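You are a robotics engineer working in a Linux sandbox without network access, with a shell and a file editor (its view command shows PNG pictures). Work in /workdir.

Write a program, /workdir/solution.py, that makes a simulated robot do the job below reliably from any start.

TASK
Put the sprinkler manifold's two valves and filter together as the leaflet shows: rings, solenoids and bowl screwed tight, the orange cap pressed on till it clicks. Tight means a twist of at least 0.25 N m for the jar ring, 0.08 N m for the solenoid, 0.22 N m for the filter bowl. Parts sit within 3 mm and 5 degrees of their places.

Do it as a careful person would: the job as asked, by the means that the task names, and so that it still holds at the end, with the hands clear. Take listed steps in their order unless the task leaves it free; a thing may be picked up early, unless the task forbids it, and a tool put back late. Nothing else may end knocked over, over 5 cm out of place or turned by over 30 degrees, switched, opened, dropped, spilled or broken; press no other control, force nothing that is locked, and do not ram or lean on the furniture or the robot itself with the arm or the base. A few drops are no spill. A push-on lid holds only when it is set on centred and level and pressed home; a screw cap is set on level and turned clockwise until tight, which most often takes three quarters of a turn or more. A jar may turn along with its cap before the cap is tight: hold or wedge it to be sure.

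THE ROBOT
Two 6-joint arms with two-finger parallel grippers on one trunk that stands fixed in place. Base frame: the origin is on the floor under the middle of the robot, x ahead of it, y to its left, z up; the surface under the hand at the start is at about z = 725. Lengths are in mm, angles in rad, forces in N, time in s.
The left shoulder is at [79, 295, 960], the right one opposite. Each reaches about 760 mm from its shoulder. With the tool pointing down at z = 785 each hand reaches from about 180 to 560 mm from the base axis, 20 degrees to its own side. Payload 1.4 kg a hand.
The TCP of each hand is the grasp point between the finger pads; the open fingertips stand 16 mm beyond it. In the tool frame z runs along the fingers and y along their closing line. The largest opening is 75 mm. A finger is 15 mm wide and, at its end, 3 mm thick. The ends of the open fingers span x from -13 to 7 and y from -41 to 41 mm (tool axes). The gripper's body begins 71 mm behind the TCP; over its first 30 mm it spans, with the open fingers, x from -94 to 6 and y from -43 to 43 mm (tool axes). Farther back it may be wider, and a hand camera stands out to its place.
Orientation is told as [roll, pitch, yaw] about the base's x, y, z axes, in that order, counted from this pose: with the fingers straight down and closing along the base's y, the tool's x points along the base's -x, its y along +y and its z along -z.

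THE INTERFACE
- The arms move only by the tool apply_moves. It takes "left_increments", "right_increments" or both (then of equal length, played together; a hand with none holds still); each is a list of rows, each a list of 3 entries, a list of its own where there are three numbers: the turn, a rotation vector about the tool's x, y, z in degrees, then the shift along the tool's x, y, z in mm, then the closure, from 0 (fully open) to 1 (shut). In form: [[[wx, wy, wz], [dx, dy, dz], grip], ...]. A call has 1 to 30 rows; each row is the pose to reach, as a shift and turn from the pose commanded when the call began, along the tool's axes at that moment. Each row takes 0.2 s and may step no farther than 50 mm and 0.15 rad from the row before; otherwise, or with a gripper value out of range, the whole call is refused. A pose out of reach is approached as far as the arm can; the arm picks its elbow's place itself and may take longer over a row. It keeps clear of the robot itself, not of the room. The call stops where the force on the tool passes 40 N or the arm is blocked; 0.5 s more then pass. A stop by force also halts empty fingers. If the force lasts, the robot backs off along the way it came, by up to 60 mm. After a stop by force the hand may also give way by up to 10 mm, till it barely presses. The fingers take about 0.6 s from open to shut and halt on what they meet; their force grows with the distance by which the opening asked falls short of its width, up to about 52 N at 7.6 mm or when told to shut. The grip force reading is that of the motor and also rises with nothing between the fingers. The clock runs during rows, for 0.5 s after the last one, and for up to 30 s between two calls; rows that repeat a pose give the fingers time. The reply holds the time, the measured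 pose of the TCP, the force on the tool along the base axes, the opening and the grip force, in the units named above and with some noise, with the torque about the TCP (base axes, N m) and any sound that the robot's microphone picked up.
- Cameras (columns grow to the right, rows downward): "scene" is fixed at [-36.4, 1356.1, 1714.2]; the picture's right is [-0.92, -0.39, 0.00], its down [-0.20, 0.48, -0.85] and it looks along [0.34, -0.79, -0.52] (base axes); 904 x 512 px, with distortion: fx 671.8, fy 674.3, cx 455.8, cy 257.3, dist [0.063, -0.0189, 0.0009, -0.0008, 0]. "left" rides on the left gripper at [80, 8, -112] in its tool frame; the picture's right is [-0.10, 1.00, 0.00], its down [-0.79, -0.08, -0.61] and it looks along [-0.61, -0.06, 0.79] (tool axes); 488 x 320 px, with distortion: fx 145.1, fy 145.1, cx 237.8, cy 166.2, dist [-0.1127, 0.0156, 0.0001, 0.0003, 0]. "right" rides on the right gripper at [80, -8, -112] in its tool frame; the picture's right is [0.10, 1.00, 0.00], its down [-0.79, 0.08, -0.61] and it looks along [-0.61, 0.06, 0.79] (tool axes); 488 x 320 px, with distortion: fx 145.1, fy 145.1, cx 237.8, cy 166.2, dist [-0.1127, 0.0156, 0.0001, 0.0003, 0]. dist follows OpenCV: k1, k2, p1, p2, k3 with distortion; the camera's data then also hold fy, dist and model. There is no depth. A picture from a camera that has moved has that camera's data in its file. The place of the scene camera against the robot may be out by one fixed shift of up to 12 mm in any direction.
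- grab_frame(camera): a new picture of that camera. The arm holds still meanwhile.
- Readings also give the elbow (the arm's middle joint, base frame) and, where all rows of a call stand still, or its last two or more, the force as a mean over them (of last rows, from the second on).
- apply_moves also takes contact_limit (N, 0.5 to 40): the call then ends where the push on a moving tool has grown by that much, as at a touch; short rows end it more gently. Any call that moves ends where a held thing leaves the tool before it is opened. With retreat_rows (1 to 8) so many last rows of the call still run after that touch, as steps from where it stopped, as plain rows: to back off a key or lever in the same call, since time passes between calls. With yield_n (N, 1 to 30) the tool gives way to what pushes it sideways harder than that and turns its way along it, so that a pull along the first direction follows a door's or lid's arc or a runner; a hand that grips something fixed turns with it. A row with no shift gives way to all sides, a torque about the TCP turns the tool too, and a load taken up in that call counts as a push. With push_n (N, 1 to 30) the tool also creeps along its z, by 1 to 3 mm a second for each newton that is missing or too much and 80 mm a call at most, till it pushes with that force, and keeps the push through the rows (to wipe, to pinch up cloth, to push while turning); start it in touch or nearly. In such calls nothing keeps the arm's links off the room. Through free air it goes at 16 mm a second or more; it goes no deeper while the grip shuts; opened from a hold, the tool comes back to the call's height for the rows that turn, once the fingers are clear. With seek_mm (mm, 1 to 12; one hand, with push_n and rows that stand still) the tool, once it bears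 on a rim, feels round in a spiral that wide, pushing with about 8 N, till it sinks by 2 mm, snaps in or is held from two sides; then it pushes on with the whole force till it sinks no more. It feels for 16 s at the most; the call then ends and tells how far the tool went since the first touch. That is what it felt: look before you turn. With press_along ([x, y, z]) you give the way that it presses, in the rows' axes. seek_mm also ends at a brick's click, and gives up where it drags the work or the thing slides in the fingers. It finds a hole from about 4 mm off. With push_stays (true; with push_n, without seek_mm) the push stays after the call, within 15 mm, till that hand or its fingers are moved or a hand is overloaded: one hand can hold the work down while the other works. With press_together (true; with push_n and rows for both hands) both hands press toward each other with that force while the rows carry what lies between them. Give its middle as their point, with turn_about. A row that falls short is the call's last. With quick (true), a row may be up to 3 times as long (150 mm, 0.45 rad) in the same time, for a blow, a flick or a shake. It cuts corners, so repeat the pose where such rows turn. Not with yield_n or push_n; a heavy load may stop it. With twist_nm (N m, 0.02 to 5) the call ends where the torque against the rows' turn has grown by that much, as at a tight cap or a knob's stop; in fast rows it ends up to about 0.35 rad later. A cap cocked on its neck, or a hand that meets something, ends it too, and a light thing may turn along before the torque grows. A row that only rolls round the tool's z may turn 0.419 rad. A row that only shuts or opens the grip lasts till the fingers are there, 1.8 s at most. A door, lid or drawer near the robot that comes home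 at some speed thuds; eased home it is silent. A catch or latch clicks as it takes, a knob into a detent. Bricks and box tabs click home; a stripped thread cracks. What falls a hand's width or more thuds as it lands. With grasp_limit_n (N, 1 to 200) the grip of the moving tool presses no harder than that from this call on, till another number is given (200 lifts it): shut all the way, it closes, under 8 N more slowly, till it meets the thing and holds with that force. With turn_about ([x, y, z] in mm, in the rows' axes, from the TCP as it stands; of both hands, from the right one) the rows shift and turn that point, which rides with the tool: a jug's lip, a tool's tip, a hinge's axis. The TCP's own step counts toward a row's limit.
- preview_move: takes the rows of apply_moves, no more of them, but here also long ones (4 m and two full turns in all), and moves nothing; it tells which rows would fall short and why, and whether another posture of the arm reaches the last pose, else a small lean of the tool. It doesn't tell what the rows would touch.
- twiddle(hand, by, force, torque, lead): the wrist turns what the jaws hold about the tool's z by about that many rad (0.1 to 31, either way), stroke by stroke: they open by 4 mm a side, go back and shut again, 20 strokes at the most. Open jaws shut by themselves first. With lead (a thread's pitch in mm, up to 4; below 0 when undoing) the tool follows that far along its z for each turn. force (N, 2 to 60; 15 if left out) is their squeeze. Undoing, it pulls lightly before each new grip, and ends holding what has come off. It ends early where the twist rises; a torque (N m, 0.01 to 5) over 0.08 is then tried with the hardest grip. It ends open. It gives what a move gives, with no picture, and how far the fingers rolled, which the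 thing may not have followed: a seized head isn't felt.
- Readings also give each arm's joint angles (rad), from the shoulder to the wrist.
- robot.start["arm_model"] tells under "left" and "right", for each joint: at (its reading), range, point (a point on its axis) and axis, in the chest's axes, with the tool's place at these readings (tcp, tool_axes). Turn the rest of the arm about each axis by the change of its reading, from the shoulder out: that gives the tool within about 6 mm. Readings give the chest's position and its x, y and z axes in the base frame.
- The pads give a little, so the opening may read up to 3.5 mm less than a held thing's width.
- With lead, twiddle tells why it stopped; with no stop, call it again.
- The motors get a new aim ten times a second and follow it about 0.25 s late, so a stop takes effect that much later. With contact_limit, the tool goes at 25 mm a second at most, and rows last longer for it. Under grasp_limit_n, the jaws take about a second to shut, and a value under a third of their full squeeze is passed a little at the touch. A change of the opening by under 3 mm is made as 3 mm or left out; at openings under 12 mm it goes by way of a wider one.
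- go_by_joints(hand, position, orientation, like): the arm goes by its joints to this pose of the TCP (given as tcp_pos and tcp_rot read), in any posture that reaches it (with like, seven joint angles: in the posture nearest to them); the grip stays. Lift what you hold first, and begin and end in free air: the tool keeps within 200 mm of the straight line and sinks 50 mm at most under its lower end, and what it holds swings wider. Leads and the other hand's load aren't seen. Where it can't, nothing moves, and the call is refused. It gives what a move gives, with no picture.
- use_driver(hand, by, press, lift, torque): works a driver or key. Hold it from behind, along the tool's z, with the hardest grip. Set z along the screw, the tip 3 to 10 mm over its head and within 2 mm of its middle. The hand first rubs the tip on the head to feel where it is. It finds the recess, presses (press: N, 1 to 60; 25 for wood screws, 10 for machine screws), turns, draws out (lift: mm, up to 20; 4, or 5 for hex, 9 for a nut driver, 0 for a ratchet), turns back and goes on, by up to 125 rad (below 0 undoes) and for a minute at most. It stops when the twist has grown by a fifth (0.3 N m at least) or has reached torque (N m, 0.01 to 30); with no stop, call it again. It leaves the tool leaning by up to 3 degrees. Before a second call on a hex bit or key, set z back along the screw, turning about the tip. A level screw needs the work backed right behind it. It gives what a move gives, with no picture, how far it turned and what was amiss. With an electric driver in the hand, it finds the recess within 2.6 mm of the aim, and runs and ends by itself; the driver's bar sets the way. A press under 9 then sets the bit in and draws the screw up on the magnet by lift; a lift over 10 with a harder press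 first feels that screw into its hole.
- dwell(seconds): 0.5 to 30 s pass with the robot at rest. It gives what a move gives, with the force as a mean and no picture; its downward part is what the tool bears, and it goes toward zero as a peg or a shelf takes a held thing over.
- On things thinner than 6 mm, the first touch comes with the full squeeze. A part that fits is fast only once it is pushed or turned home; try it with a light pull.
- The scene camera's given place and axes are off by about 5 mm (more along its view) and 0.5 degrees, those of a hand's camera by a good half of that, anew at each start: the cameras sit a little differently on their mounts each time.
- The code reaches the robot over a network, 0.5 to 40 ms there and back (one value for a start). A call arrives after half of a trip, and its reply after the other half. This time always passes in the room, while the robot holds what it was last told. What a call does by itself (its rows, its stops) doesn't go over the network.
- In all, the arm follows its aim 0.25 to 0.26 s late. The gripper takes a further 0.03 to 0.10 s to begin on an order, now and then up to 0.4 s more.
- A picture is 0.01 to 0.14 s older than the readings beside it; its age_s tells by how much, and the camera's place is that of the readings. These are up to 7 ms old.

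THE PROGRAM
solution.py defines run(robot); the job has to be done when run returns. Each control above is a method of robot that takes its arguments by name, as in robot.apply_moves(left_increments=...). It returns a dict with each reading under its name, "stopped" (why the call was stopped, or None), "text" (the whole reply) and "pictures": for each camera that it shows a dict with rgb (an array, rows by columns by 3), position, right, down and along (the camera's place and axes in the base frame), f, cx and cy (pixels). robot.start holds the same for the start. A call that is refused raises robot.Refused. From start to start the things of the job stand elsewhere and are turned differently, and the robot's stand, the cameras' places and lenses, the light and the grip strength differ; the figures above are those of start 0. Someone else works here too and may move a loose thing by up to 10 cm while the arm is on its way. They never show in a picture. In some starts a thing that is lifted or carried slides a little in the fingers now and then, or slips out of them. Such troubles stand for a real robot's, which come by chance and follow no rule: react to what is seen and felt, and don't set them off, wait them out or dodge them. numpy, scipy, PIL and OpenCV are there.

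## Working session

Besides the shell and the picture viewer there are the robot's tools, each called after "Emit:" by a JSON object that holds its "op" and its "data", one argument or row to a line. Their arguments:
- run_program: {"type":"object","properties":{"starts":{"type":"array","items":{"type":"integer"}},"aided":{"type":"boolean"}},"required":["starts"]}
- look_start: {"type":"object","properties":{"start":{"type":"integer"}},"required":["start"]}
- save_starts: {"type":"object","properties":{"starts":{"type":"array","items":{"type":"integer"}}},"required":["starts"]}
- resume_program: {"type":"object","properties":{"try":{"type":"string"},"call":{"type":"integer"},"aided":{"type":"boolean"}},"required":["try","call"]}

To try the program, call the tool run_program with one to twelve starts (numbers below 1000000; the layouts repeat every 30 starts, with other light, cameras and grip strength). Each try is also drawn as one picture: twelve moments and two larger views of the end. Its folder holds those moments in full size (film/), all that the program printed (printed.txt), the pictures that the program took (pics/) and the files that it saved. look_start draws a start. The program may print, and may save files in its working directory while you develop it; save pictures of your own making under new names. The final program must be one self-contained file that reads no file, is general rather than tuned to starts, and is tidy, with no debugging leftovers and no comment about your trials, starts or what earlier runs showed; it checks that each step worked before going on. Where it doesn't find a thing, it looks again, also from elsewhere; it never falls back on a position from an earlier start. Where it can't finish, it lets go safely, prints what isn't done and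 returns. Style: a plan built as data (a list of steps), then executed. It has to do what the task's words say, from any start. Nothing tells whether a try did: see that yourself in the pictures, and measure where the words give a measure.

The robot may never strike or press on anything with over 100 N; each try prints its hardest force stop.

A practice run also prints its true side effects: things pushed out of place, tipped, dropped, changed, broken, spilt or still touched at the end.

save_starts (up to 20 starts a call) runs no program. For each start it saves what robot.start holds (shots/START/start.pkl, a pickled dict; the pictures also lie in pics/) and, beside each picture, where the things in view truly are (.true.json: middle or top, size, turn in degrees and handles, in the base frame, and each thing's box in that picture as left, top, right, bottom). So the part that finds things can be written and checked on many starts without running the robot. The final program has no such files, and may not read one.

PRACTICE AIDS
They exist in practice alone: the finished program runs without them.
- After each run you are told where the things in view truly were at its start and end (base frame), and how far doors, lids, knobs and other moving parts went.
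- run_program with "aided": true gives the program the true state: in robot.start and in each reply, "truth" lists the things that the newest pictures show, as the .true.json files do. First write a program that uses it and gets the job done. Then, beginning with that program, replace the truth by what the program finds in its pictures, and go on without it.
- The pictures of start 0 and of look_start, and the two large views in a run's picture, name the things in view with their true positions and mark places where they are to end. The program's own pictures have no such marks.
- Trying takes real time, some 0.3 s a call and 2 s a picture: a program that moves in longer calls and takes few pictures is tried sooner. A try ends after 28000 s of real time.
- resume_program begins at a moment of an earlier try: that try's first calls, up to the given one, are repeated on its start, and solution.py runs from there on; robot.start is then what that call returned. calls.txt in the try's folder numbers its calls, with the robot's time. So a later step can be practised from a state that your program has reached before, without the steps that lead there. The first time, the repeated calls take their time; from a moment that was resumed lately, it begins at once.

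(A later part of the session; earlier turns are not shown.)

```bash
cd /workdir; cat src/f_bench.py
```

```text
# ---------------------------------------------------------------- the bench: looking and getting about

LINK = Lathe([(0, -40, MIRROR), (42, -40), (42, 40), (0, 40)])
UNSEEN = [(Box((-300, 230), (-360, 360), (-12, 95)), frame())]
CAMERA_NOISE = spread(.03 * DEG, .12)


def find_board(pictures):
    """The board's rough pose: a wooden oblong with a dark middle, on green, in the fixed camera."""
    view, cell = View(pictures["scene"]), 4
    xs, ys = np.arange(100, 1100, cell), np.arange(-800, 700, cell)
    pixels = view.project(np.stack(grid(xs, ys, [BOARD_TOP]), 1))
    red, green, blue = np.log(view.sample(pixels) + 10).T
    warmth = np.clip(2 * red - green - blue, -.2, .8) * view.shows(pixels)
    top = np.dstack([warmth.reshape(len(xs), -1), .5 * np.clip(green, 3.8, 4.8).reshape(len(xs), -1)])
    best = (-np.inf, None)
    for heading in np.arange(-24, 25, 3) * DEG:
        x, y, _ = (np.stack(grid(np.arange(-65, 66), np.arange(-100, 101), [0]), 1) * cell @ turn(Z, heading)).T
        wood = (abs(x) < BOARD_HALF[0]) & (abs(y) < BOARD_HALF[1])
        dark = (abs(x - 35) < 48) & (abs(y) < 122)
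        rim = (abs(x + 15) < BOARD_HALF[0] + 15) & (abs(y) < BOARD_HALF[1] + 20) & ~wood
        wood &= ~dark
        pattern = np.stack([wood / wood.sum() - .6 * rim / rim.sum() - .4 * dark / dark.sum(),
                            .4 * wood / wood.sum() - .4 * dark / dark.sum()], 1).reshape(131, 201, 2)
        score = cv2.matchTemplate(top.astype(np.float32), pattern.astype(np.float32), cv2.TM_CCORR)
        i, j = np.unravel_index(score.argmax(), score.shape)
        if score[i, j] > best[0]:
            best = score[i, j], frame(turn(Z, heading), (xs[i + 65], ys[j + 100], BOARD_TOP))
    return best[1]


def likeness(seen, expected):
    ratio = np.log((seen + 12) / (expected + 12))
    light = ratio.mean(-1, keepdims=True)
    return np.exp(-.5 * ((light[..., 0] / .45) ** 2 + (norm(ratio - light) / .18) ** 2))


def search(score, mean, covariance, rounds, draws, random):
    """The cross-entropy method: draw, keep the best and draw again around them."""
    for _ in range(rounds):
        tries = np.vstack([mean, random.multivariate_normal(mean, covariance, draws, method="eigh")])
        scores = score(tries)
        best = tries[np.argsort(-scores)[:draws // 8]]
        mean, covariance = best[:draws // 16].mean(0), .2 * covariance + .9 * np.cov(best.T)
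    return best[0], scores.max()


def part_balls(kind):
    """Balls along the rims and flanks of a part."""
    balls = []
    for radius, _, low, high in kind.shape.drums:
        z, a = grid(np.linspace(low + 1, high - 1, int((high - low) / 14) + 2),
                    np.linspace(0, 2 * np.pi, int(radius / 2) + 4, endpoint=False))
        balls.append(np.c_[(radius - 1) * np.cos(a), (radius - 1) * np.sin(a), z, 1 + 0 * z])
    return np.vstack(balls)


class Bench:
    """What is known of the board, the manifold, the parts and the two arms."""

    def __init__(self, robot):
        self.robot = robot
        self.arms = [Arm(robot, hand) for hand in SIDES]
        self.board = find_board(robot.start["pictures"])
        self.manifold, self.manifold_doubt = self.board, spread(0, 0)
        self.parts, self.surveyed = [], False
        self.loosen(.6)
        self.random = np.random.default_rng(0)

    def other(self, arm):
        return self.arms[arm is self.arms[0]]

    def loosen(self, play):
        """The manifold may have shifted between its cleats, and the board on the table."""
        self.manifold_doubt = self.manifold_doubt + spread((1e-5, 1e-5, play / 150), (play, play, 1e-3))
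        for arm in self.arms:
            arm.calibration.loosen(play)

    def fixture(self, *skipped):
        """The board, the manifold and the parts that are fitted to it."""
        return (placed(self.board, BOARD) + placed(self.manifold, MANIFOLD)
                + [p.body for p in self.parts if p.port and p not in skipped])

    def scenery(self, *skipped):
        """The table and the loose parts."""
        skipped += tuple(arm.part for arm in self.arms)
        return placed(self.board, TABLE) + [p.body for p in self.parts if not p.port and p not in skipped]

    def all_but(self, *skipped):
        return self.fixture(*skipped) + self.scenery(*skipped)

    def arm_bodies(self, arm):
        return arm.bodies(arm.pose) + [(LINK, shift(*p)) for p in arm.link_balls(arm.readings)]

    def obstacles(self, *skipped):
        return self.all_but(*skipped) + placed(self.board, SURROUNDINGS + ([] if self.surveyed else UNSEEN))

    # ---- looking

    def look(self, arm):
        """Take a picture with a hand's camera, and find the camera's pose by the fixture."""
        view = View(self.robot.grab_frame(camera=arm.hand)["pictures"][arm.hand])
        expected = view.pose = arm.calibration.camera(arm.readings)
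        doubt = arm.calibration.doubt(arm.readings) + CAMERA_NOISE
        others = self.scenery() + ([(arm.part.kind.shape, arm.pose @ arm.hold)] if arm.part else [])
        view.hands = arm.bodies(arm.pose) + self.arm_bodies(self.other(arm))
        view.balance(self.fixture() + others)
        fits = [self.fit_camera(arm, view, expected, doubt, others)]
        if fits[0][0] < .33:
            fits.append(self.fit_camera(arm, view, expected, doubt + spread(1 * DEG, 4), others))
        share, pose, manifold_motion, before, after = max(fits, key=lambda fit: fit[0])
        view.trusted = share > .25
        view.pose = pose if view.trusted else expected
        if view.trusted:
            # What the picture alone says is what the fit has gained over the prediction.
            stiffness = np.linalg.inv(before[:6, :6])
            noise = np.linalg.inv(np.linalg.inv(after[:6, :6]) - .9999 * stiffness)
            step = untwist(pose @ inverse(expected), expected[:3, 3])
            seen = twist(step + noise @ stiffness @ step, expected[:3, 3]) @ expected
            arm.calibration.learn(arm.readings, seen, noise + CAMERA_NOISE)
            self.shift_manifold(manifold_motion, after[6:, 6:])
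        view.hands[:len(PALM) + 2] = arm.bodies(view.pose @ inverse(arm.mount))
        seen_by(self, arm, view, locals())  #dbg
        return view

    def fit_camera(self, arm, view, expected, doubt, others):
        """Fit the camera and the manifold together: the share of the outline that was found, the
        camera's pose, the manifold's motion, and the doubt about both before and after."""
        view.pose, middle = expected, self.manifold[:3, 3]
        before = np.block([[doubt, np.zeros((6, 6))], [np.zeros((6, 6)), self.manifold_doubt]])
        blur = view.focal[0] * np.sqrt(np.trace(doubt[:3, :3]) + np.trace(doubt[3:, 3:]) / 200 ** 2)
        if blur > 6:
            self.place_roughly(view, doubt, others)
        for reach in (8, 5, 3) if blur > 4 else (5, 3):
            view.hands[:len(PALM) + 2] = arm.bodies(view.pose @ inverse(arm.mount))
            edges = find_edges(view, self.fixture(), others, reach)
            if edges is None:
                return 0, expected, frame(), before, before
            slopes = np.c_[-edges.slopes(view.eye), edges.slopes(middle) * (edges.owners >= len(BOARD))[:, None]]
            prior = np.r_[untwist(expected @ inverse(view.pose), view.eye), np.zeros(6)]
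            x, information, share = fit_edges([edges], slopes, prior, before * 3, reach)
            view.pose = twist(x[:6], view.eye) @ view.pose
        return share, view.pose, twist(x[6:], middle), before, np.linalg.inv(information / 3 + np.linalg.inv(before))

    def shift_manifold(self, motion, doubt):
        self.manifold, self.manifold_doubt = motion @ self.manifold, doubt
        for part in self.parts:
            if part.port:
                part.pose = motion @ part.pose

    def place_roughly(self, view, doubt, others):
        """Bring the camera near its pose by the colours of the board, the manifold and the table."""
        pixels = view.pixels(6)
        rays = view.rays(pixels)
        depth, colours, _ = cast(self.fixture() + others, view.eye, rays)
        free = cast(view.hands, view.eye, rays)[2] < 0
        mask = np.zeros(view.image.shape[:2], np.float32)
        mask[tuple(pixels[free].astype(int).T[::-1])] = 1
        mask = cv2.dilate(mask, np.ones((6, 6)))
        points = view.eye + rays * np.minimum(depth, 1e4)[:, None]
        near = (abs(carry(inverse(self.board), points) + [40, 0, 0]) < [185, 350, 100]).all(1)
        keep = self.random.permutation(np.flatnonzero(free & near & np.isfinite(colours[:, 0])))[:900]
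        soft, stiffness = cv2.GaussianBlur(view.image, None, 1.5), np.linalg.inv(doubt)

        def score(xs):
            pixels = view.project(carry(inverse(twist(xs, view.eye)), points[keep]))
            shown = view.sample(pixels, mask) * view.shows(pixels)
            return (((likeness(view.sample(pixels, soft), colours[keep]) - .5) * shown).sum(1)
                    - .5 * ((xs @ stiffness) * xs).sum(1))
        if len(keep):
            view.pose = twist(search(score, np.zeros(6), doubt * 1.5, 9, 240, self.random)[0], view.eye) @ view.pose

    # ---- getting about

    def room(self, arm, angles, obstacles, opening=None):
        """The least gap between the arm, with what it holds, and the obstacles, for each set of angles."""
        balls = hand_balls(arm["opening"] if opening is None else opening)
        if arm.part:
            load = part_balls(arm.part.kind)
            balls = np.vstack([balls, np.c_[carry(arm.hold, load[:, :3]), load[:, 3]]])
        links = arm.link_balls(angles)
        points = np.concatenate([carry(arm.tool_at(angles), balls[:, :3]), links], 1)
        radii = np.r_[balls[:, 3], np.full(links.shape[1], 40)]
        return np.minimum(gaps(obstacles, points, radii).min(1),
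                          gaps(self.arm_bodies(self.other(arm)), points[:, ::5], radii[::5] + 30).min(1))

    def route(self, arm, tool):
        """Joint readings that lead to a pose, over whatever stands between, and the room at each."""
        ends = np.array([arm.aim, tool])
        outward = unit((ends[:, :3, 3] - arm.shoulder[:3, 3]) * [1, 1, 0])
        obstacles = self.obstacles()
        wanted = np.minimum(self.room(arm, arm.angles_for(ends), obstacles) - 1.5, 14)
        best = (-np.inf, None)
        for level in (0, 50, 80, 110, 140, 175, 210):
            rise = np.maximum(BOARD_TOP + level - ends[:, 2, 3], 0)[:, None] * (level > 0)
            high = moved(ends, rise * (Z - .25 * outward))
            corners = arm.angles_for(np.array([ends[0], high[0], high[1], ends[1]]))
            if slack(corners[1:3]).min() < min(.02, slack(corners[[0, 3]]).min()) or np.isnan(corners).any():
                continue
            legs = [np.linspace(a, b, int(norm(b - a) / .035) + 2)[1:] for a, b in zip(corners, corners[1:])]
            path = np.vstack(legs)
            away = norm(arm.tool_at(path)[:, None, :3, 3] - ends[:, :3, 3])
            room = self.room(arm, path, obstacles)
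            spare = (room - np.minimum((wanted + .15 * away).min(1), 14)).min()
            if spare > best[0] and room.min() > min(wanted.min(), 4):
                best = spare, (path, room)
            if spare >= 0:
                break
        if best[1] is None:
            raise Trouble("no clear way for the arm")
        return best[1]

    def travel(self, arm, tool):
        if arm.adrift:
            arm.go_by_joints(arm.command)
        path, room = self.route(arm, tool)
        if not arm.follow(path, np.clip(1.3 * minimum_filter1d(room, 5), 7, 28 if arm.part else 39)):
            raise Trouble("the arm was stopped on its way")
        arm.adrift = norm(arm.command[:3, 3] - arm.reading[:3, 3]) > 5

    def rest_pose(self, arm):
        return tool_pose(arm.shoulder[:3, 3] + (240, 110 * arm.side, -20), 25 * DEG * arm.side)

    def park(self, arm):
        if norm(arm.pose[:3, 3] - self.rest_pose(arm)[:3, 3]) > 40:
            self.travel(arm, self.rest_pose(arm))

    def viewpoints(self, arm, target, distance=150, elevation=55 * DEG, aside=0.):
        """Tool poses that show a point, with their costs, the nearest to the wish first."""
        offset = target - arm.shoulder[:3, 3]
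        swing, tilt, below, far = grid(np.arange(-60, 61, 15) * DEG, np.arange(-20, 51, 10) * DEG,
                                       np.array([4, 12, 22]) * DEG, distance * np.array([1, 1.2, 1.45, 1.75, 2.1]))
        heading = np.arctan2(offset[1], offset[0]) + swing
        tools = tool_pose(np.zeros(3), heading, tilt)
        sight = tool_pose(np.zeros(3), heading, tilt + below)[:, :3, 2]
        tools[:, :3, 3] = target - far[:, None] * sight - (tools @ arm.mount)[:, :3, 3]
        angles = arm.angles_for(tools)
        cost = (3 * np.log(far / distance) + 2 * abs(np.pi / 2 - tilt - below - elevation)
                + abs(swing - aside) + abs(below - 12 * DEG))
        order = [i for i in np.argsort(cost) if slack(angles[i]) > .1]
        obstacles = self.obstacles()
        for first in range(0, len(order), 25):
            some = np.array(order[first:first + 25])
            for i in some[self.room(arm, angles[some], obstacles) > 18]:
                yield cost[i], tools[i]

    def look_at(self, arm, target, **wish):
        for _, tool in self.viewpoints(arm, target, **wish):
            self.travel(arm, tool)
            return self.look(arm)
        raise Trouble("no place to look from")

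    def survey(self):
        """Pictures of the whole working area; the first ones also calibrate the hands."""
        stations = [(-60, 60, 0), (-130, 20, -30), (40, 130, 25), (-170, 160, 25), (-110, 270, -20),
                    (60, 280, -30), (50, 260, 30)]
        views = []
        for arm in self.arms:
            self.park(self.other(arm))
            own = []
            for x, y, aside in stations:
                target = carry(self.board, (x, y * arm.side, 0))
                own.append(self.look_at(arm, target, distance=220, aside=aside * DEG * arm.side))
            if not self.surveyed:
                arm.find_fingers(own[:4])
            views += [view for view in own if view.trusted]
        return views
```

```bash
cd /workdir; cat src/h_plan.py src/i_skills.py
```

```text
# ---------------------------------------------------------------- planning grips and regrips

ROLLS = np.arange(36) * 10 * DEG
CORNERS = np.array([(6.5, 0, 16), (-6, 0, 16), (-94, 43, -69), (-94, -43, -69), (6, 45, -48), (6, -45, -48),
                    (105, 22, -105), (105, -22, -105), (-80, 0, -115)])


def open_width(radius):
    return min(2 * radius + 13, FULL_OPENING)


class Grips:
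    """The ways to hold a kind of part, but for the roll about its axis."""
    known = {}

    def __init__(self, kind):
        grips = []
        for (radius, low, high), tilt, beyond in product(kind.bands, np.arange(-180, 180, 5) * DEG, (3.5, 7, 11, 16)):
            # The fingertips reach that far beyond the part's axis.
            tool, forward = tool_pose(np.zeros(3), 0., tilt), 1 if tilt >= 0 else -1
            tips = carry(tool, CORNERS[:2])
            heights = np.arange(low - 10, high + 10, max((high - low) / 25, .5)) - tips[:, 2].mean()
            tools = shift(forward * (beyond - (forward * tips[:, 0]).max()), 0, heights) @ tool
            line = np.arange(low + .125, high, .25)
            x, _, z = np.moveaxis(carry(inverse(tools), np.outer(line, Z)), -1, 0)
            inset = np.minimum.reduce([16 - z, 6.5 - x, x + 9, (x - np.interp(z, *FINGER.T[:2])) * .7, z + 15])
            touch = np.clip(inset / 4, 0, 1)
            length = touch.sum(1) / 4 + 1e-6
            balls = hand_balls(2 * radius)
            points = carry(tools, balls[:, :3])
            good = np.flatnonzero(((kind.shape.distance(points, radius + .5) - balls[:, 3] > 1.2)
                                   & (kind.shape.distance(points) - balls[:, 3] > -.2)).all(1)
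                                  & (length > min(2.4, .15 * (high - low))))
            cost = (8 / np.clip(length, 1.5, 18) + abs(touch @ line / (4 * length) - kind.length / 2) / 60
                    + 4 / np.clip(inset.max(1), 1.5, 7))
            if len(good):
                some = {good[cost[good].argmin()], *good[np.linspace(0, len(good) - 1, 4).round().astype(int)]}
                grips += [(tools[i], radius, cost[i]) for i in sorted(some)]
        self.tools, self.radii, self.costs = (np.array(a) for a in zip(*grips))
        self.costs -= self.costs.min()

    @classmethod
    def of(cls, kind):
        if kind not in cls.known:
            cls.known[kind] = cls(kind)
        return cls.known[kind]


def way_out(tools):
    """The direction in which open fingers leave a part: up and back, square to the closing line."""
    closing = tools[..., :3, 1]
    return unit(Z - closing * closing[..., 2:] - .5 * tools[..., :3, 2])


def reach_cost(angles):
    spare = slack(angles)
    return np.where(spare > .06, .06 / np.maximum(spare, .06) + .1 * norm(angles[..., 4:]) ** 2, np.inf)


class Stance:
    """A pose of a part, with the cost of each grip and roll for each arm. The costs are first
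    guessed from reach alone; those that matter are then checked against the obstacles."""

    def __init__(self, bench, kind, pose, obstacles, wanted=None, toll=0., sweep=0):
        self.bench, self.pose, self.obstacles, self.toll = bench, pose, obstacles, toll
        self.grips = Grips.of(kind)
        self.rolled = pose @ frame(turn(Z, ROLLS))
        self.costs = np.full((2, len(self.grips.costs), len(ROLLS)), np.inf, np.float32)
        self.checked = np.zeros(self.costs.shape[:2], bool)
        self.sweep = sweep
        for a, arm in enumerate(bench.arms):
            chosen = np.flatnonzero(np.ones(len(self.grips.costs)) if wanted is None else wanted[a])
            upward = np.einsum("rj,gjk->grk", self.rolled[:, 2], self.grips.tools[chosen])
            lowest = (upward[..., :3] @ CORNERS.T).min(-1) + upward[..., 3]
            g, r = np.nonzero((lowest > BOARD_TOP - BOARD_THICK + .5) & (upward[..., 2] < -.15))
            tools = self.rolled[r] @ self.grips.tools[chosen[g]]
            self.costs[a, chosen[g], r] = reach_cost(arm.angles_for(tools)) + 3 * tools[:, 2, 1] ** 2
        self.least = self.with_sweep(self.costs).min(-1)

    def with_sweep(self, costs):
        """A part that is to be screwed must also be free to turn clockwise for some way."""
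        return np.max([np.roll(costs, k, -1) for k in range(self.sweep + 1)], 0)

    def check(self, a, g):
        arm, rolls = self.bench.arms[a], np.flatnonzero(np.isfinite(self.costs[a, g]))
        tools, radius = self.rolled[rolls] @ self.grips.tools[g], self.grips.radii[g]
        back = moved(tools, 25 * way_out(tools))
        balls = np.vstack([hand_balls(open_width(radius)), finger_balls(2 * radius)])
        tips = balls[:, 2] > 5
        room = gaps(self.obstacles, carry(tools, balls[:, :3]), balls[:, 3], 10)
        at_tips = room[:, tips].min(1)
        elsewhere = np.minimum(room[:, ~tips].min(1),
                               gaps(self.obstacles, carry(back, balls[:, :3]), balls[:, 3], 10).min(1))
        penalty = 1 / np.clip(at_tips, .1, 4) + 5 / np.maximum(elsewhere, .1) - .75
        free = (at_tips > .6) & (elsewhere > 2) & (slack(arm.angles_for(back)) > .03)
        self.costs[a, g, rolls] += np.where(free, penalty, np.inf)
        self.least[a, g], self.checked[a, g] = self.with_sweep(self.costs[a, g]).min(), True

    def tool(self, a, g):
        return self.rolled[self.with_sweep(self.costs[a, g]).argmin()] @ self.grips.tools[g]


@dataclass
class Leg:
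    """One carry of a part, with the tool's poses for taking it and for setting it down."""
    arm: Arm
    radius: float
    take: np.ndarray
    put: np.ndarray
    target: np.ndarray
    last: bool


def turned_over(kind, pose):
    return pose @ frame(turn(X, np.pi), Z * kind.length)


def resting_poses(kind):
    """The ways in which a part lies still on a level floor at the origin, standing first."""
    r, z = kind.shape.corners.T
    hull = cv2.convexHull(np.c_[r, z].astype(np.float32))[:, 0].astype(float)
    poses = [frame()]
    for a, b in zip(hull, np.roll(hull, -1, 0)):
        side, centre = unit(b - a), np.array([0, kind.length / 2]) - a
        if min(a[0], b[0]) > 0 and side[1] > .3 and 2 < centre @ side < norm(b - a) - 2:
            pose = frame(turn(Y, np.arctan2(side[1], -side[0])))
            poses.append(lowered(kind, moved(pose, -carry(pose, kind.shape.middle))))
    return poses


def lowered(kind, pose, floor=0.):
    """The pose, moved up or down till the part touches a level floor."""
    r, z = kind.shape.corners.T
    lowest = pose[2, 3] + (z * pose[2, 2] - r * norm(pose[2, :2])).min()
    return moved(pose, Z * (floor - lowest))


def free_spots(bench, part, count=9):
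    """Level places on the table and the board, well apart, with room around them."""
    size = part.kind.shape.radius + 4
    x, y = grid(np.arange(-290, -50, 15.), np.arange(-300, 301, 15.))
    floors = np.where(x < -BOARD_HALF[0], -BOARD_THICK, 0)
    spots = carry(bench.board, np.c_[x, y, floors])
    things = bench.fixture(part)[1:] + bench.scenery(part)[1:]
    room = gaps(things, spots + 8 * Z, size, 50)
    spots = spots[(room > 8) & (abs(x + BOARD_HALF[0]) > size) & (spots[:, 0] > 280)]
    if not len(spots):
        return []
    worth = gaps(things, spots + 8 * Z, size, 50) - abs(spots[:, 1]) / 15
    chosen = []
    while len(chosen) < count and np.isfinite(worth).any():
        chosen.append(spots[worth.argmax()])
        worth[norm(spots - chosen[-1]) < 55] = -np.inf
    return chosen


def cheapest(layers):
    """The cheapest way through one stance of each layer: its cost and its legs (from, to, arm, grip)."""
    while True:
        grip_costs = layers[0][0].grips.costs
        totals, trail = np.zeros(len(layers[0])), []
        for before, after in zip(layers, layers[1:]):
            leaving = np.array([s.least for s in before]) + totals[:, None, None]
            arriving = np.array([s.least + s.toll for s in after]) + leaving.min(0) + grip_costs
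            totals = arriving.min((1, 2))
            trail.append((before, after, leaving.argmin(0), arriving))
        k, legs = totals.argmin(), []
        if not np.isfinite(totals[k]):
            return np.inf, None
        for before, after, source, arriving in reversed(trail):
            a, g = np.unravel_index(arriving[k].argmin(), arriving[k].shape)
            legs.insert(0, (before[source[a, g]], after[k], a, g))
            k = source[a, g]
        unchecked = [(s, a, g) for *ends, a, g in legs for s in ends if not s.checked[a, g]]
        if not unchecked:
            return totals.min(), legs
        for stance, a, g in unchecked:
            if not stance.checked[a, g]:
                stance.check(a, g)


def plan_leg(bench, part, goal, sweep=0):
    """The first leg of the best way to bring a part to its goal, by up to two places on the bench."""
    kind, obstacles = part.kind, bench.obstacles(part)
    starts = [Stance(bench, kind, pose, obstacles)
              for pose in [part.pose] + [turned_over(kind, part.pose)] * kind.reversible]
    end = Stance(bench, kind, goal, obstacles, sweep=sweep)
    cost, legs = cheapest([starts, [end]])
    if cost > 6:
        wanted = np.isfinite(np.min([s.least for s in starts + [end]], 0))
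        stops = []
        for spot in free_spots(bench, part):
            standing, *lying = resting_poses(kind)
            stops.append(Stance(bench, kind, moved(standing, spot), obstacles, wanted, 2))
            if abs(part.axis[2] - 1) > .3:
                leans = (0, -9 * DEG, 9 * DEG) if kind.length < 2 * kind.radius else (0,)
                for pose, lean, heading in product(lying, leans, np.arange(8) * 45 * DEG):
                    pose = lowered(kind, frame(turn(Z, heading) @ turn(Y, lean)) @ pose)
                    stops.append(Stance(bench, kind, moved(pose, spot), obstacles, wanted, 2.5 + 6 * abs(lean)))
        for count in (1, 2):
            if stops and cost > 7 * count - 1:
                cost, legs = min((cost, legs), cheapest([starts] + [stops] * count + [[end]]), key=lambda c: c[0])
    if legs is None:
        raise Trouble(f"no way to take the {kind.name}")
    note("plan", kind.name, cost, [(bench.arms[a].hand, round(np.arctan2(s.grips.tools[g][0, 2], -s.grips.tools[g][2, 2]) / DEG), np.round(carry(s.grips.tools[g], 16 * Z)[2], 1).item(), np.round(t.pose[:3, 2:].T.ravel(), 1).tolist()) for s, t, a, g in legs])  #dbg
    start, stop, a, g = legs[0]
    part.pose = start.pose
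    return Leg(bench.arms[a], start.grips.radii[g], start.tool(a, g), stop.tool(a, g), stop.pose, stop is end)
# ---------------------------------------------------------------- taking and setting down

def refit(bench, part, views, doubt, reaches=(5, 3)):
    """Fit a part's pose to pictures; tell the share of its outline that was found."""
    motion, _, share = fit_bodies(views, [part.body], bench.all_but(part), part.middle, doubt, reaches)
    note("refit", part.kind.name, len(views), untwist(motion, part.middle) * ([57] * 3 + [1] * 3), share)  #dbg
    part.pose = motion @ part.pose
    mark(bench, part, views)  #dbg
    return share


def tool_for(target, hold, near):
    """The tool's pose that brings a held part to the target, rolled to be most like another."""
    m = target[:3, :3].T @ near[:3, :3] @ hold[:3, :3]
    return target @ frame(turn(Z, np.arctan2(m[1, 0] - m[0, 1], m[0, 0] + m[1, 1]))) @ inverse(hold)


def home_in(arm, tool, point, away, across, height=1., bias=np.zeros(6), tries=4):
    """Come to a pose from one side, again and again, till what the joints' friction leaves of
    the way is made up for. The miss is judged at a point; the correction is returned."""
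    for attempt in range(tries):
        aim = twist(bias, point) @ tool
        if attempt:
            arrived = arm.through([moved(aim, k * away + s * tool[:3, 1])
                                   for k, s in ((.7, 0), (1, 2), (1, 0), (.65, 0), (.3, 0), (0, 0), (0, 0))])
        else:
            arrived = arm.straight(aim, 7)
        if not arrived:
            raise Trouble("the hand was stopped")
        miss = untwist(tool @ inverse(arm.pose), point)
        note("miss", miss * ([57] * 3 + [1] * 3))  #dbg
        if norm(miss[3:5]) < across and abs(miss[5]) < height or attempt == tries - 1:
            return bias + np.r_[np.zeros(5), miss[5]] / 2
        bias = bias + np.clip(miss, -3, 3) * (.8 if attempt < 1 else .55)


def come_near(bench, arm, tool):
    """Travel to where the open fingers have a straight way to a pose and are still clear of all."""
    backs = moved(tool, np.array([30, 42, 55, 70])[:, None] * way_out(tool))
    angles = arm.angles_for(backs)
    worth = np.where(slack(angles) > .02, np.minimum(bench.room(arm, angles, bench.obstacles()), 11), -np.inf)
    bench.travel(arm, backs[worth.argmax()])


def take(bench, part, leg):
    arm = leg.arm
    bench.park(bench.other(arm))
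    grip = inverse(part.pose) @ leg.take
    arm.set_opening(open_width(leg.radius))
    come_near(bench, arm, leg.take)
    part.views.append(bench.look(arm))
    refit(bench, part, part.views, spread(.3 * DEG, (1, 1, .3)))
    tool = part.pose @ grip
    home_in(arm, tool, tool[:3, 3], 6 * way_out(tool), 1.4, 1.2, tries=3)
    arm.squeeze(part.kind.squeeze)
    note("shut", arm["opening"], 2 * leg.radius, arm["gripper_force"])  #dbg
    if not -5 < arm["opening"] - 2 * leg.radius < 2:
        raise Trouble(f"the fingers missed the {part.kind.name}")
    # The fingers bring the part's axis into their middle plane.
    hold = inverse(arm.pose) @ part.pose @ shift(*part.kind.shape.middle)
    hold = frame(turn(unit(np.cross(Y, hold[:3, 2])), np.arcsin(hold[1, 2])) @ hold[:3, :3], hold[:3, 3] * [1, 0, 1])
    arm.part, arm.hold, part.views, part.port = part, hold @ shift(*-part.kind.shape.middle), [], None
    if not arm.straight(moved(arm.aim, 22 * Z), 6):
        raise Trouble(f"the {part.kind.name} slipped")


def check_hold(bench, arm, views):
    part = arm.part
    part.pose = arm.pose @ arm.hold
    share = refit(bench, part, views, spread(1.5 * DEG, .9))
    arm.hold = inverse(arm.pose) @ part.pose
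    return share


def watch(bench, arm, point):
    """Bring the other hand's camera to where it sees a point from the side."""
    watcher = bench.other(arm)
    own = unit((point - (arm.pose @ arm.mount)[:3, 3]) * [1, 1, 0])
    choices = []
    for cost, tool in islice(bench.viewpoints(watcher, point, 160, 35 * DEG, -30 * DEG * watcher.side), 30):
        sight = unit((point - (tool @ watcher.mount)[:3, 3]) * [1, 1, 0])
        choices.append((cost + 3 * (sight @ own) ** 2, tool))
    if not choices:
        return []
    bench.travel(watcher, min(choices, key=lambda choice: choice[0])[1])
    return [watcher]


def let_go(arm):
    part, width = arm.part, arm["opening"]
    part.pose = arm.pose @ arm.hold
    arm.through([arm.pose])
    arm.set_opening(open_width(width / 2 + 1))
    arm.part = None
    arm.straight(moved(arm.aim, 30 * way_out(arm.aim)), 7)


def set_down(bench, leg):
    arm, part = leg.arm, leg.arm.part
    bench.travel(arm, moved(tool_for(leg.target, arm.hold, leg.put), 20 * Z))
    check_hold(bench, arm, [bench.look(arm)])
    arm.straight(moved(tool_for(leg.target, arm.hold, leg.put), -3.5 * Z), 5)
    let_go(arm)
    part.pose = frame(leg.target[:3, :3], np.r_[part.pose[:2, 3], leg.target[2, 3]])
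    part.views = [bench.look(arm)]
    refit(bench, part, part.views, spread(1 * DEG, (2, 2, .3)))


# ---------------------------------------------------------------- fitting

@dataclass(frozen=True)
class Step:
    """Heights are those of the part's foot above the board."""
    kind: Kind
    port: str
    narrows: tuple          # where it has to find its way into or over something
    rest: float             # where it comes to rest
    guides: tuple = ()      # the kinds of parts that it is aimed at, if not the port itself
    home: float = None      # where it is once it has been screwed or pressed on
    torque: float = None    # N m

    def pose(self, bench, height):
        return bench.manifold @ shift(*PORTS[self.port], height)


def sight(bench, step, arms):
    """Measure the held part against its guides in the same pictures, so the cameras' errors cancel."""
    views = [bench.look(arm) for arm in arms]
    parts = [p for p in bench.parts if p.port == step.port and p.kind in step.guides]
    guides = [p.body for p in parts] or placed(bench.manifold, [MOUTHS[step.port]])
    top = max(pose[2, 3] + shape.corners[:, 1].max() for shape, pose in guides)
    others = [body for body in bench.all_but(*parts) if parts or norm(body[1][:3, 3] - guides[0][1][:3, 3]) > 1]
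    others.append((step.kind.shape, arms[0].pose @ arms[0].hold))
    centre = np.r_[step.pose(bench, 0)[:2, 3], top]
    for view in views:
        doubt = spread(1e-4, (.9, .9, .2), along(unit(centre - view.eye))[:3, :3])
        motion, _, share = fit_bodies([view], guides, others, centre, doubt, (3,), above=top - 40)
        note("guide", untwist(motion, centre)[3:], share)  #dbg
        view.pose, view.hands = inverse(motion) @ view.pose, placed(inverse(motion), view.hands)
    return check_hold(bench, arms[0], views)


def height_of(bench, arm):
    return (inverse(bench.manifold) @ arm.pose @ arm.hold)[2, 3]


def insert(bench, step, arms, near):
    """Lower the held part through each narrow. Where it comes down on a rim it is wiggled, then
    lifted, measured again and brought down a little to one side."""
    arm, bias = arms[0], np.zeros(6)

    def tool_at(height):
        return tool_for(step.pose(bench, height), arm.hold, near)

    def sinks_to(height):
        aim = twist(bias, point) @ moved(tool_at(max(height, step.rest - 2)), aside)
        for wiggle in (0, 2.5):
            if wiggle:
                arm.through([moved(aim, wiggle * turn(Z, a) @ X) for a in np.arange(9) * 70 * DEG] + [aim])
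            else:
                arm.straight(aim, 3)
            state(bench, arm, step, f"sink {height:.1f} wiggle {wiggle}")  #dbg
            if height_of(bench, arm) < max(height, step.rest) + 2.2:
                return True
        return False

    for narrow in step.narrows:
        point = step.pose(bench, narrow)[:3, 3]
        for attempt in range(9):
            aside = turn(Z, 2.4 * attempt) @ X * .9 * (attempt > 1)
            if attempt % 3 < 2 and narrow == step.narrows[0]:
                bias = home_in(arm, tool_at(narrow + 4), point, 5 * Z, 1.5, 2, bias, 1)
                sight(bench, step, arms)
            bias = home_in(arm, moved(tool_at(narrow + 2.5), aside), point, 5 * Z, .45, 1.2, bias)
            state(bench, arm, step, "entry")  #dbg
            if sinks_to(narrow - 6):
                break
        else:
            raise Trouble(f"the {step.kind.name} does not go in")
    if step.narrows[-1] - 6 > step.rest - 1:
        sinks_to(step.rest - 2)
    return twist(bias, point) @ tool_at(step.rest)


def press(bench, arm, step, aim):
    """Push the held part straight down, harder and harder, till it clicks."""
    point, bias = step.pose(bench, step.rest)[:3, 3], np.zeros(6)
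    start = arm.pose
    for force in (5, 10, 15, 20, 26, 32):
        angles = arm.angles_for(twist(bias, point) @ aim)
        arm.follow([angles + arm.give(angles, point, -force * Z)], 3)
        state(bench, arm, step, f"press {force}")  #dbg
        if "click" in arm.reply["text"]:
            break
        bias = bias + untwist(start @ inverse(arm.pose), point) * [.5, .5, .5, .7, .7, 0]
    arm.follow([arm.angles_for(aim)], 6)


def best_stroke(bench, part):
    """The arm, the tool's first pose, the angle and the radius for the strokes that screw a part on."""
    stance, choices = Stance(bench, part.kind, part.pose, bench.obstacles(part)), []
    for stance.sweep in (13, 11, 9, 7, 5, 3):
        stance.least = stance.with_sweep(stance.costs).min(-1)
        while np.isfinite(stance.least).any():
            costs = stance.least + stance.grips.costs + 25 / stance.sweep
            a, g = np.unravel_index(costs.argmin(), costs.shape)
            if stance.checked[a, g]:
                choices.append((costs[a, g], bench.arms[a], stance.tool(a, g), stance.sweep * 10 * DEG,
                                stance.grips.radii[g]))
                break
            stance.check(a, g)
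    if not choices:
        raise Trouble(f"no way to turn the {part.kind.name}")
    return min(choices, key=lambda choice: choice[0])[1:]


def arc(tool, centre, start, end):
    """Poses of the tool on its way clockwise round an upright axis."""
    angles = np.linspace(start, end, int(abs(end - start) / .14) + 2)[1:]
    return twist(np.outer(-angles, np.eye(6)[2]), centre) @ tool


def twist_felt(arm, centre):
    lever = (arm.pose[:3, 3] - centre) / 1000
    return arm["moment"][2] + np.cross(lever, arm["wrist_force"])[2]
```

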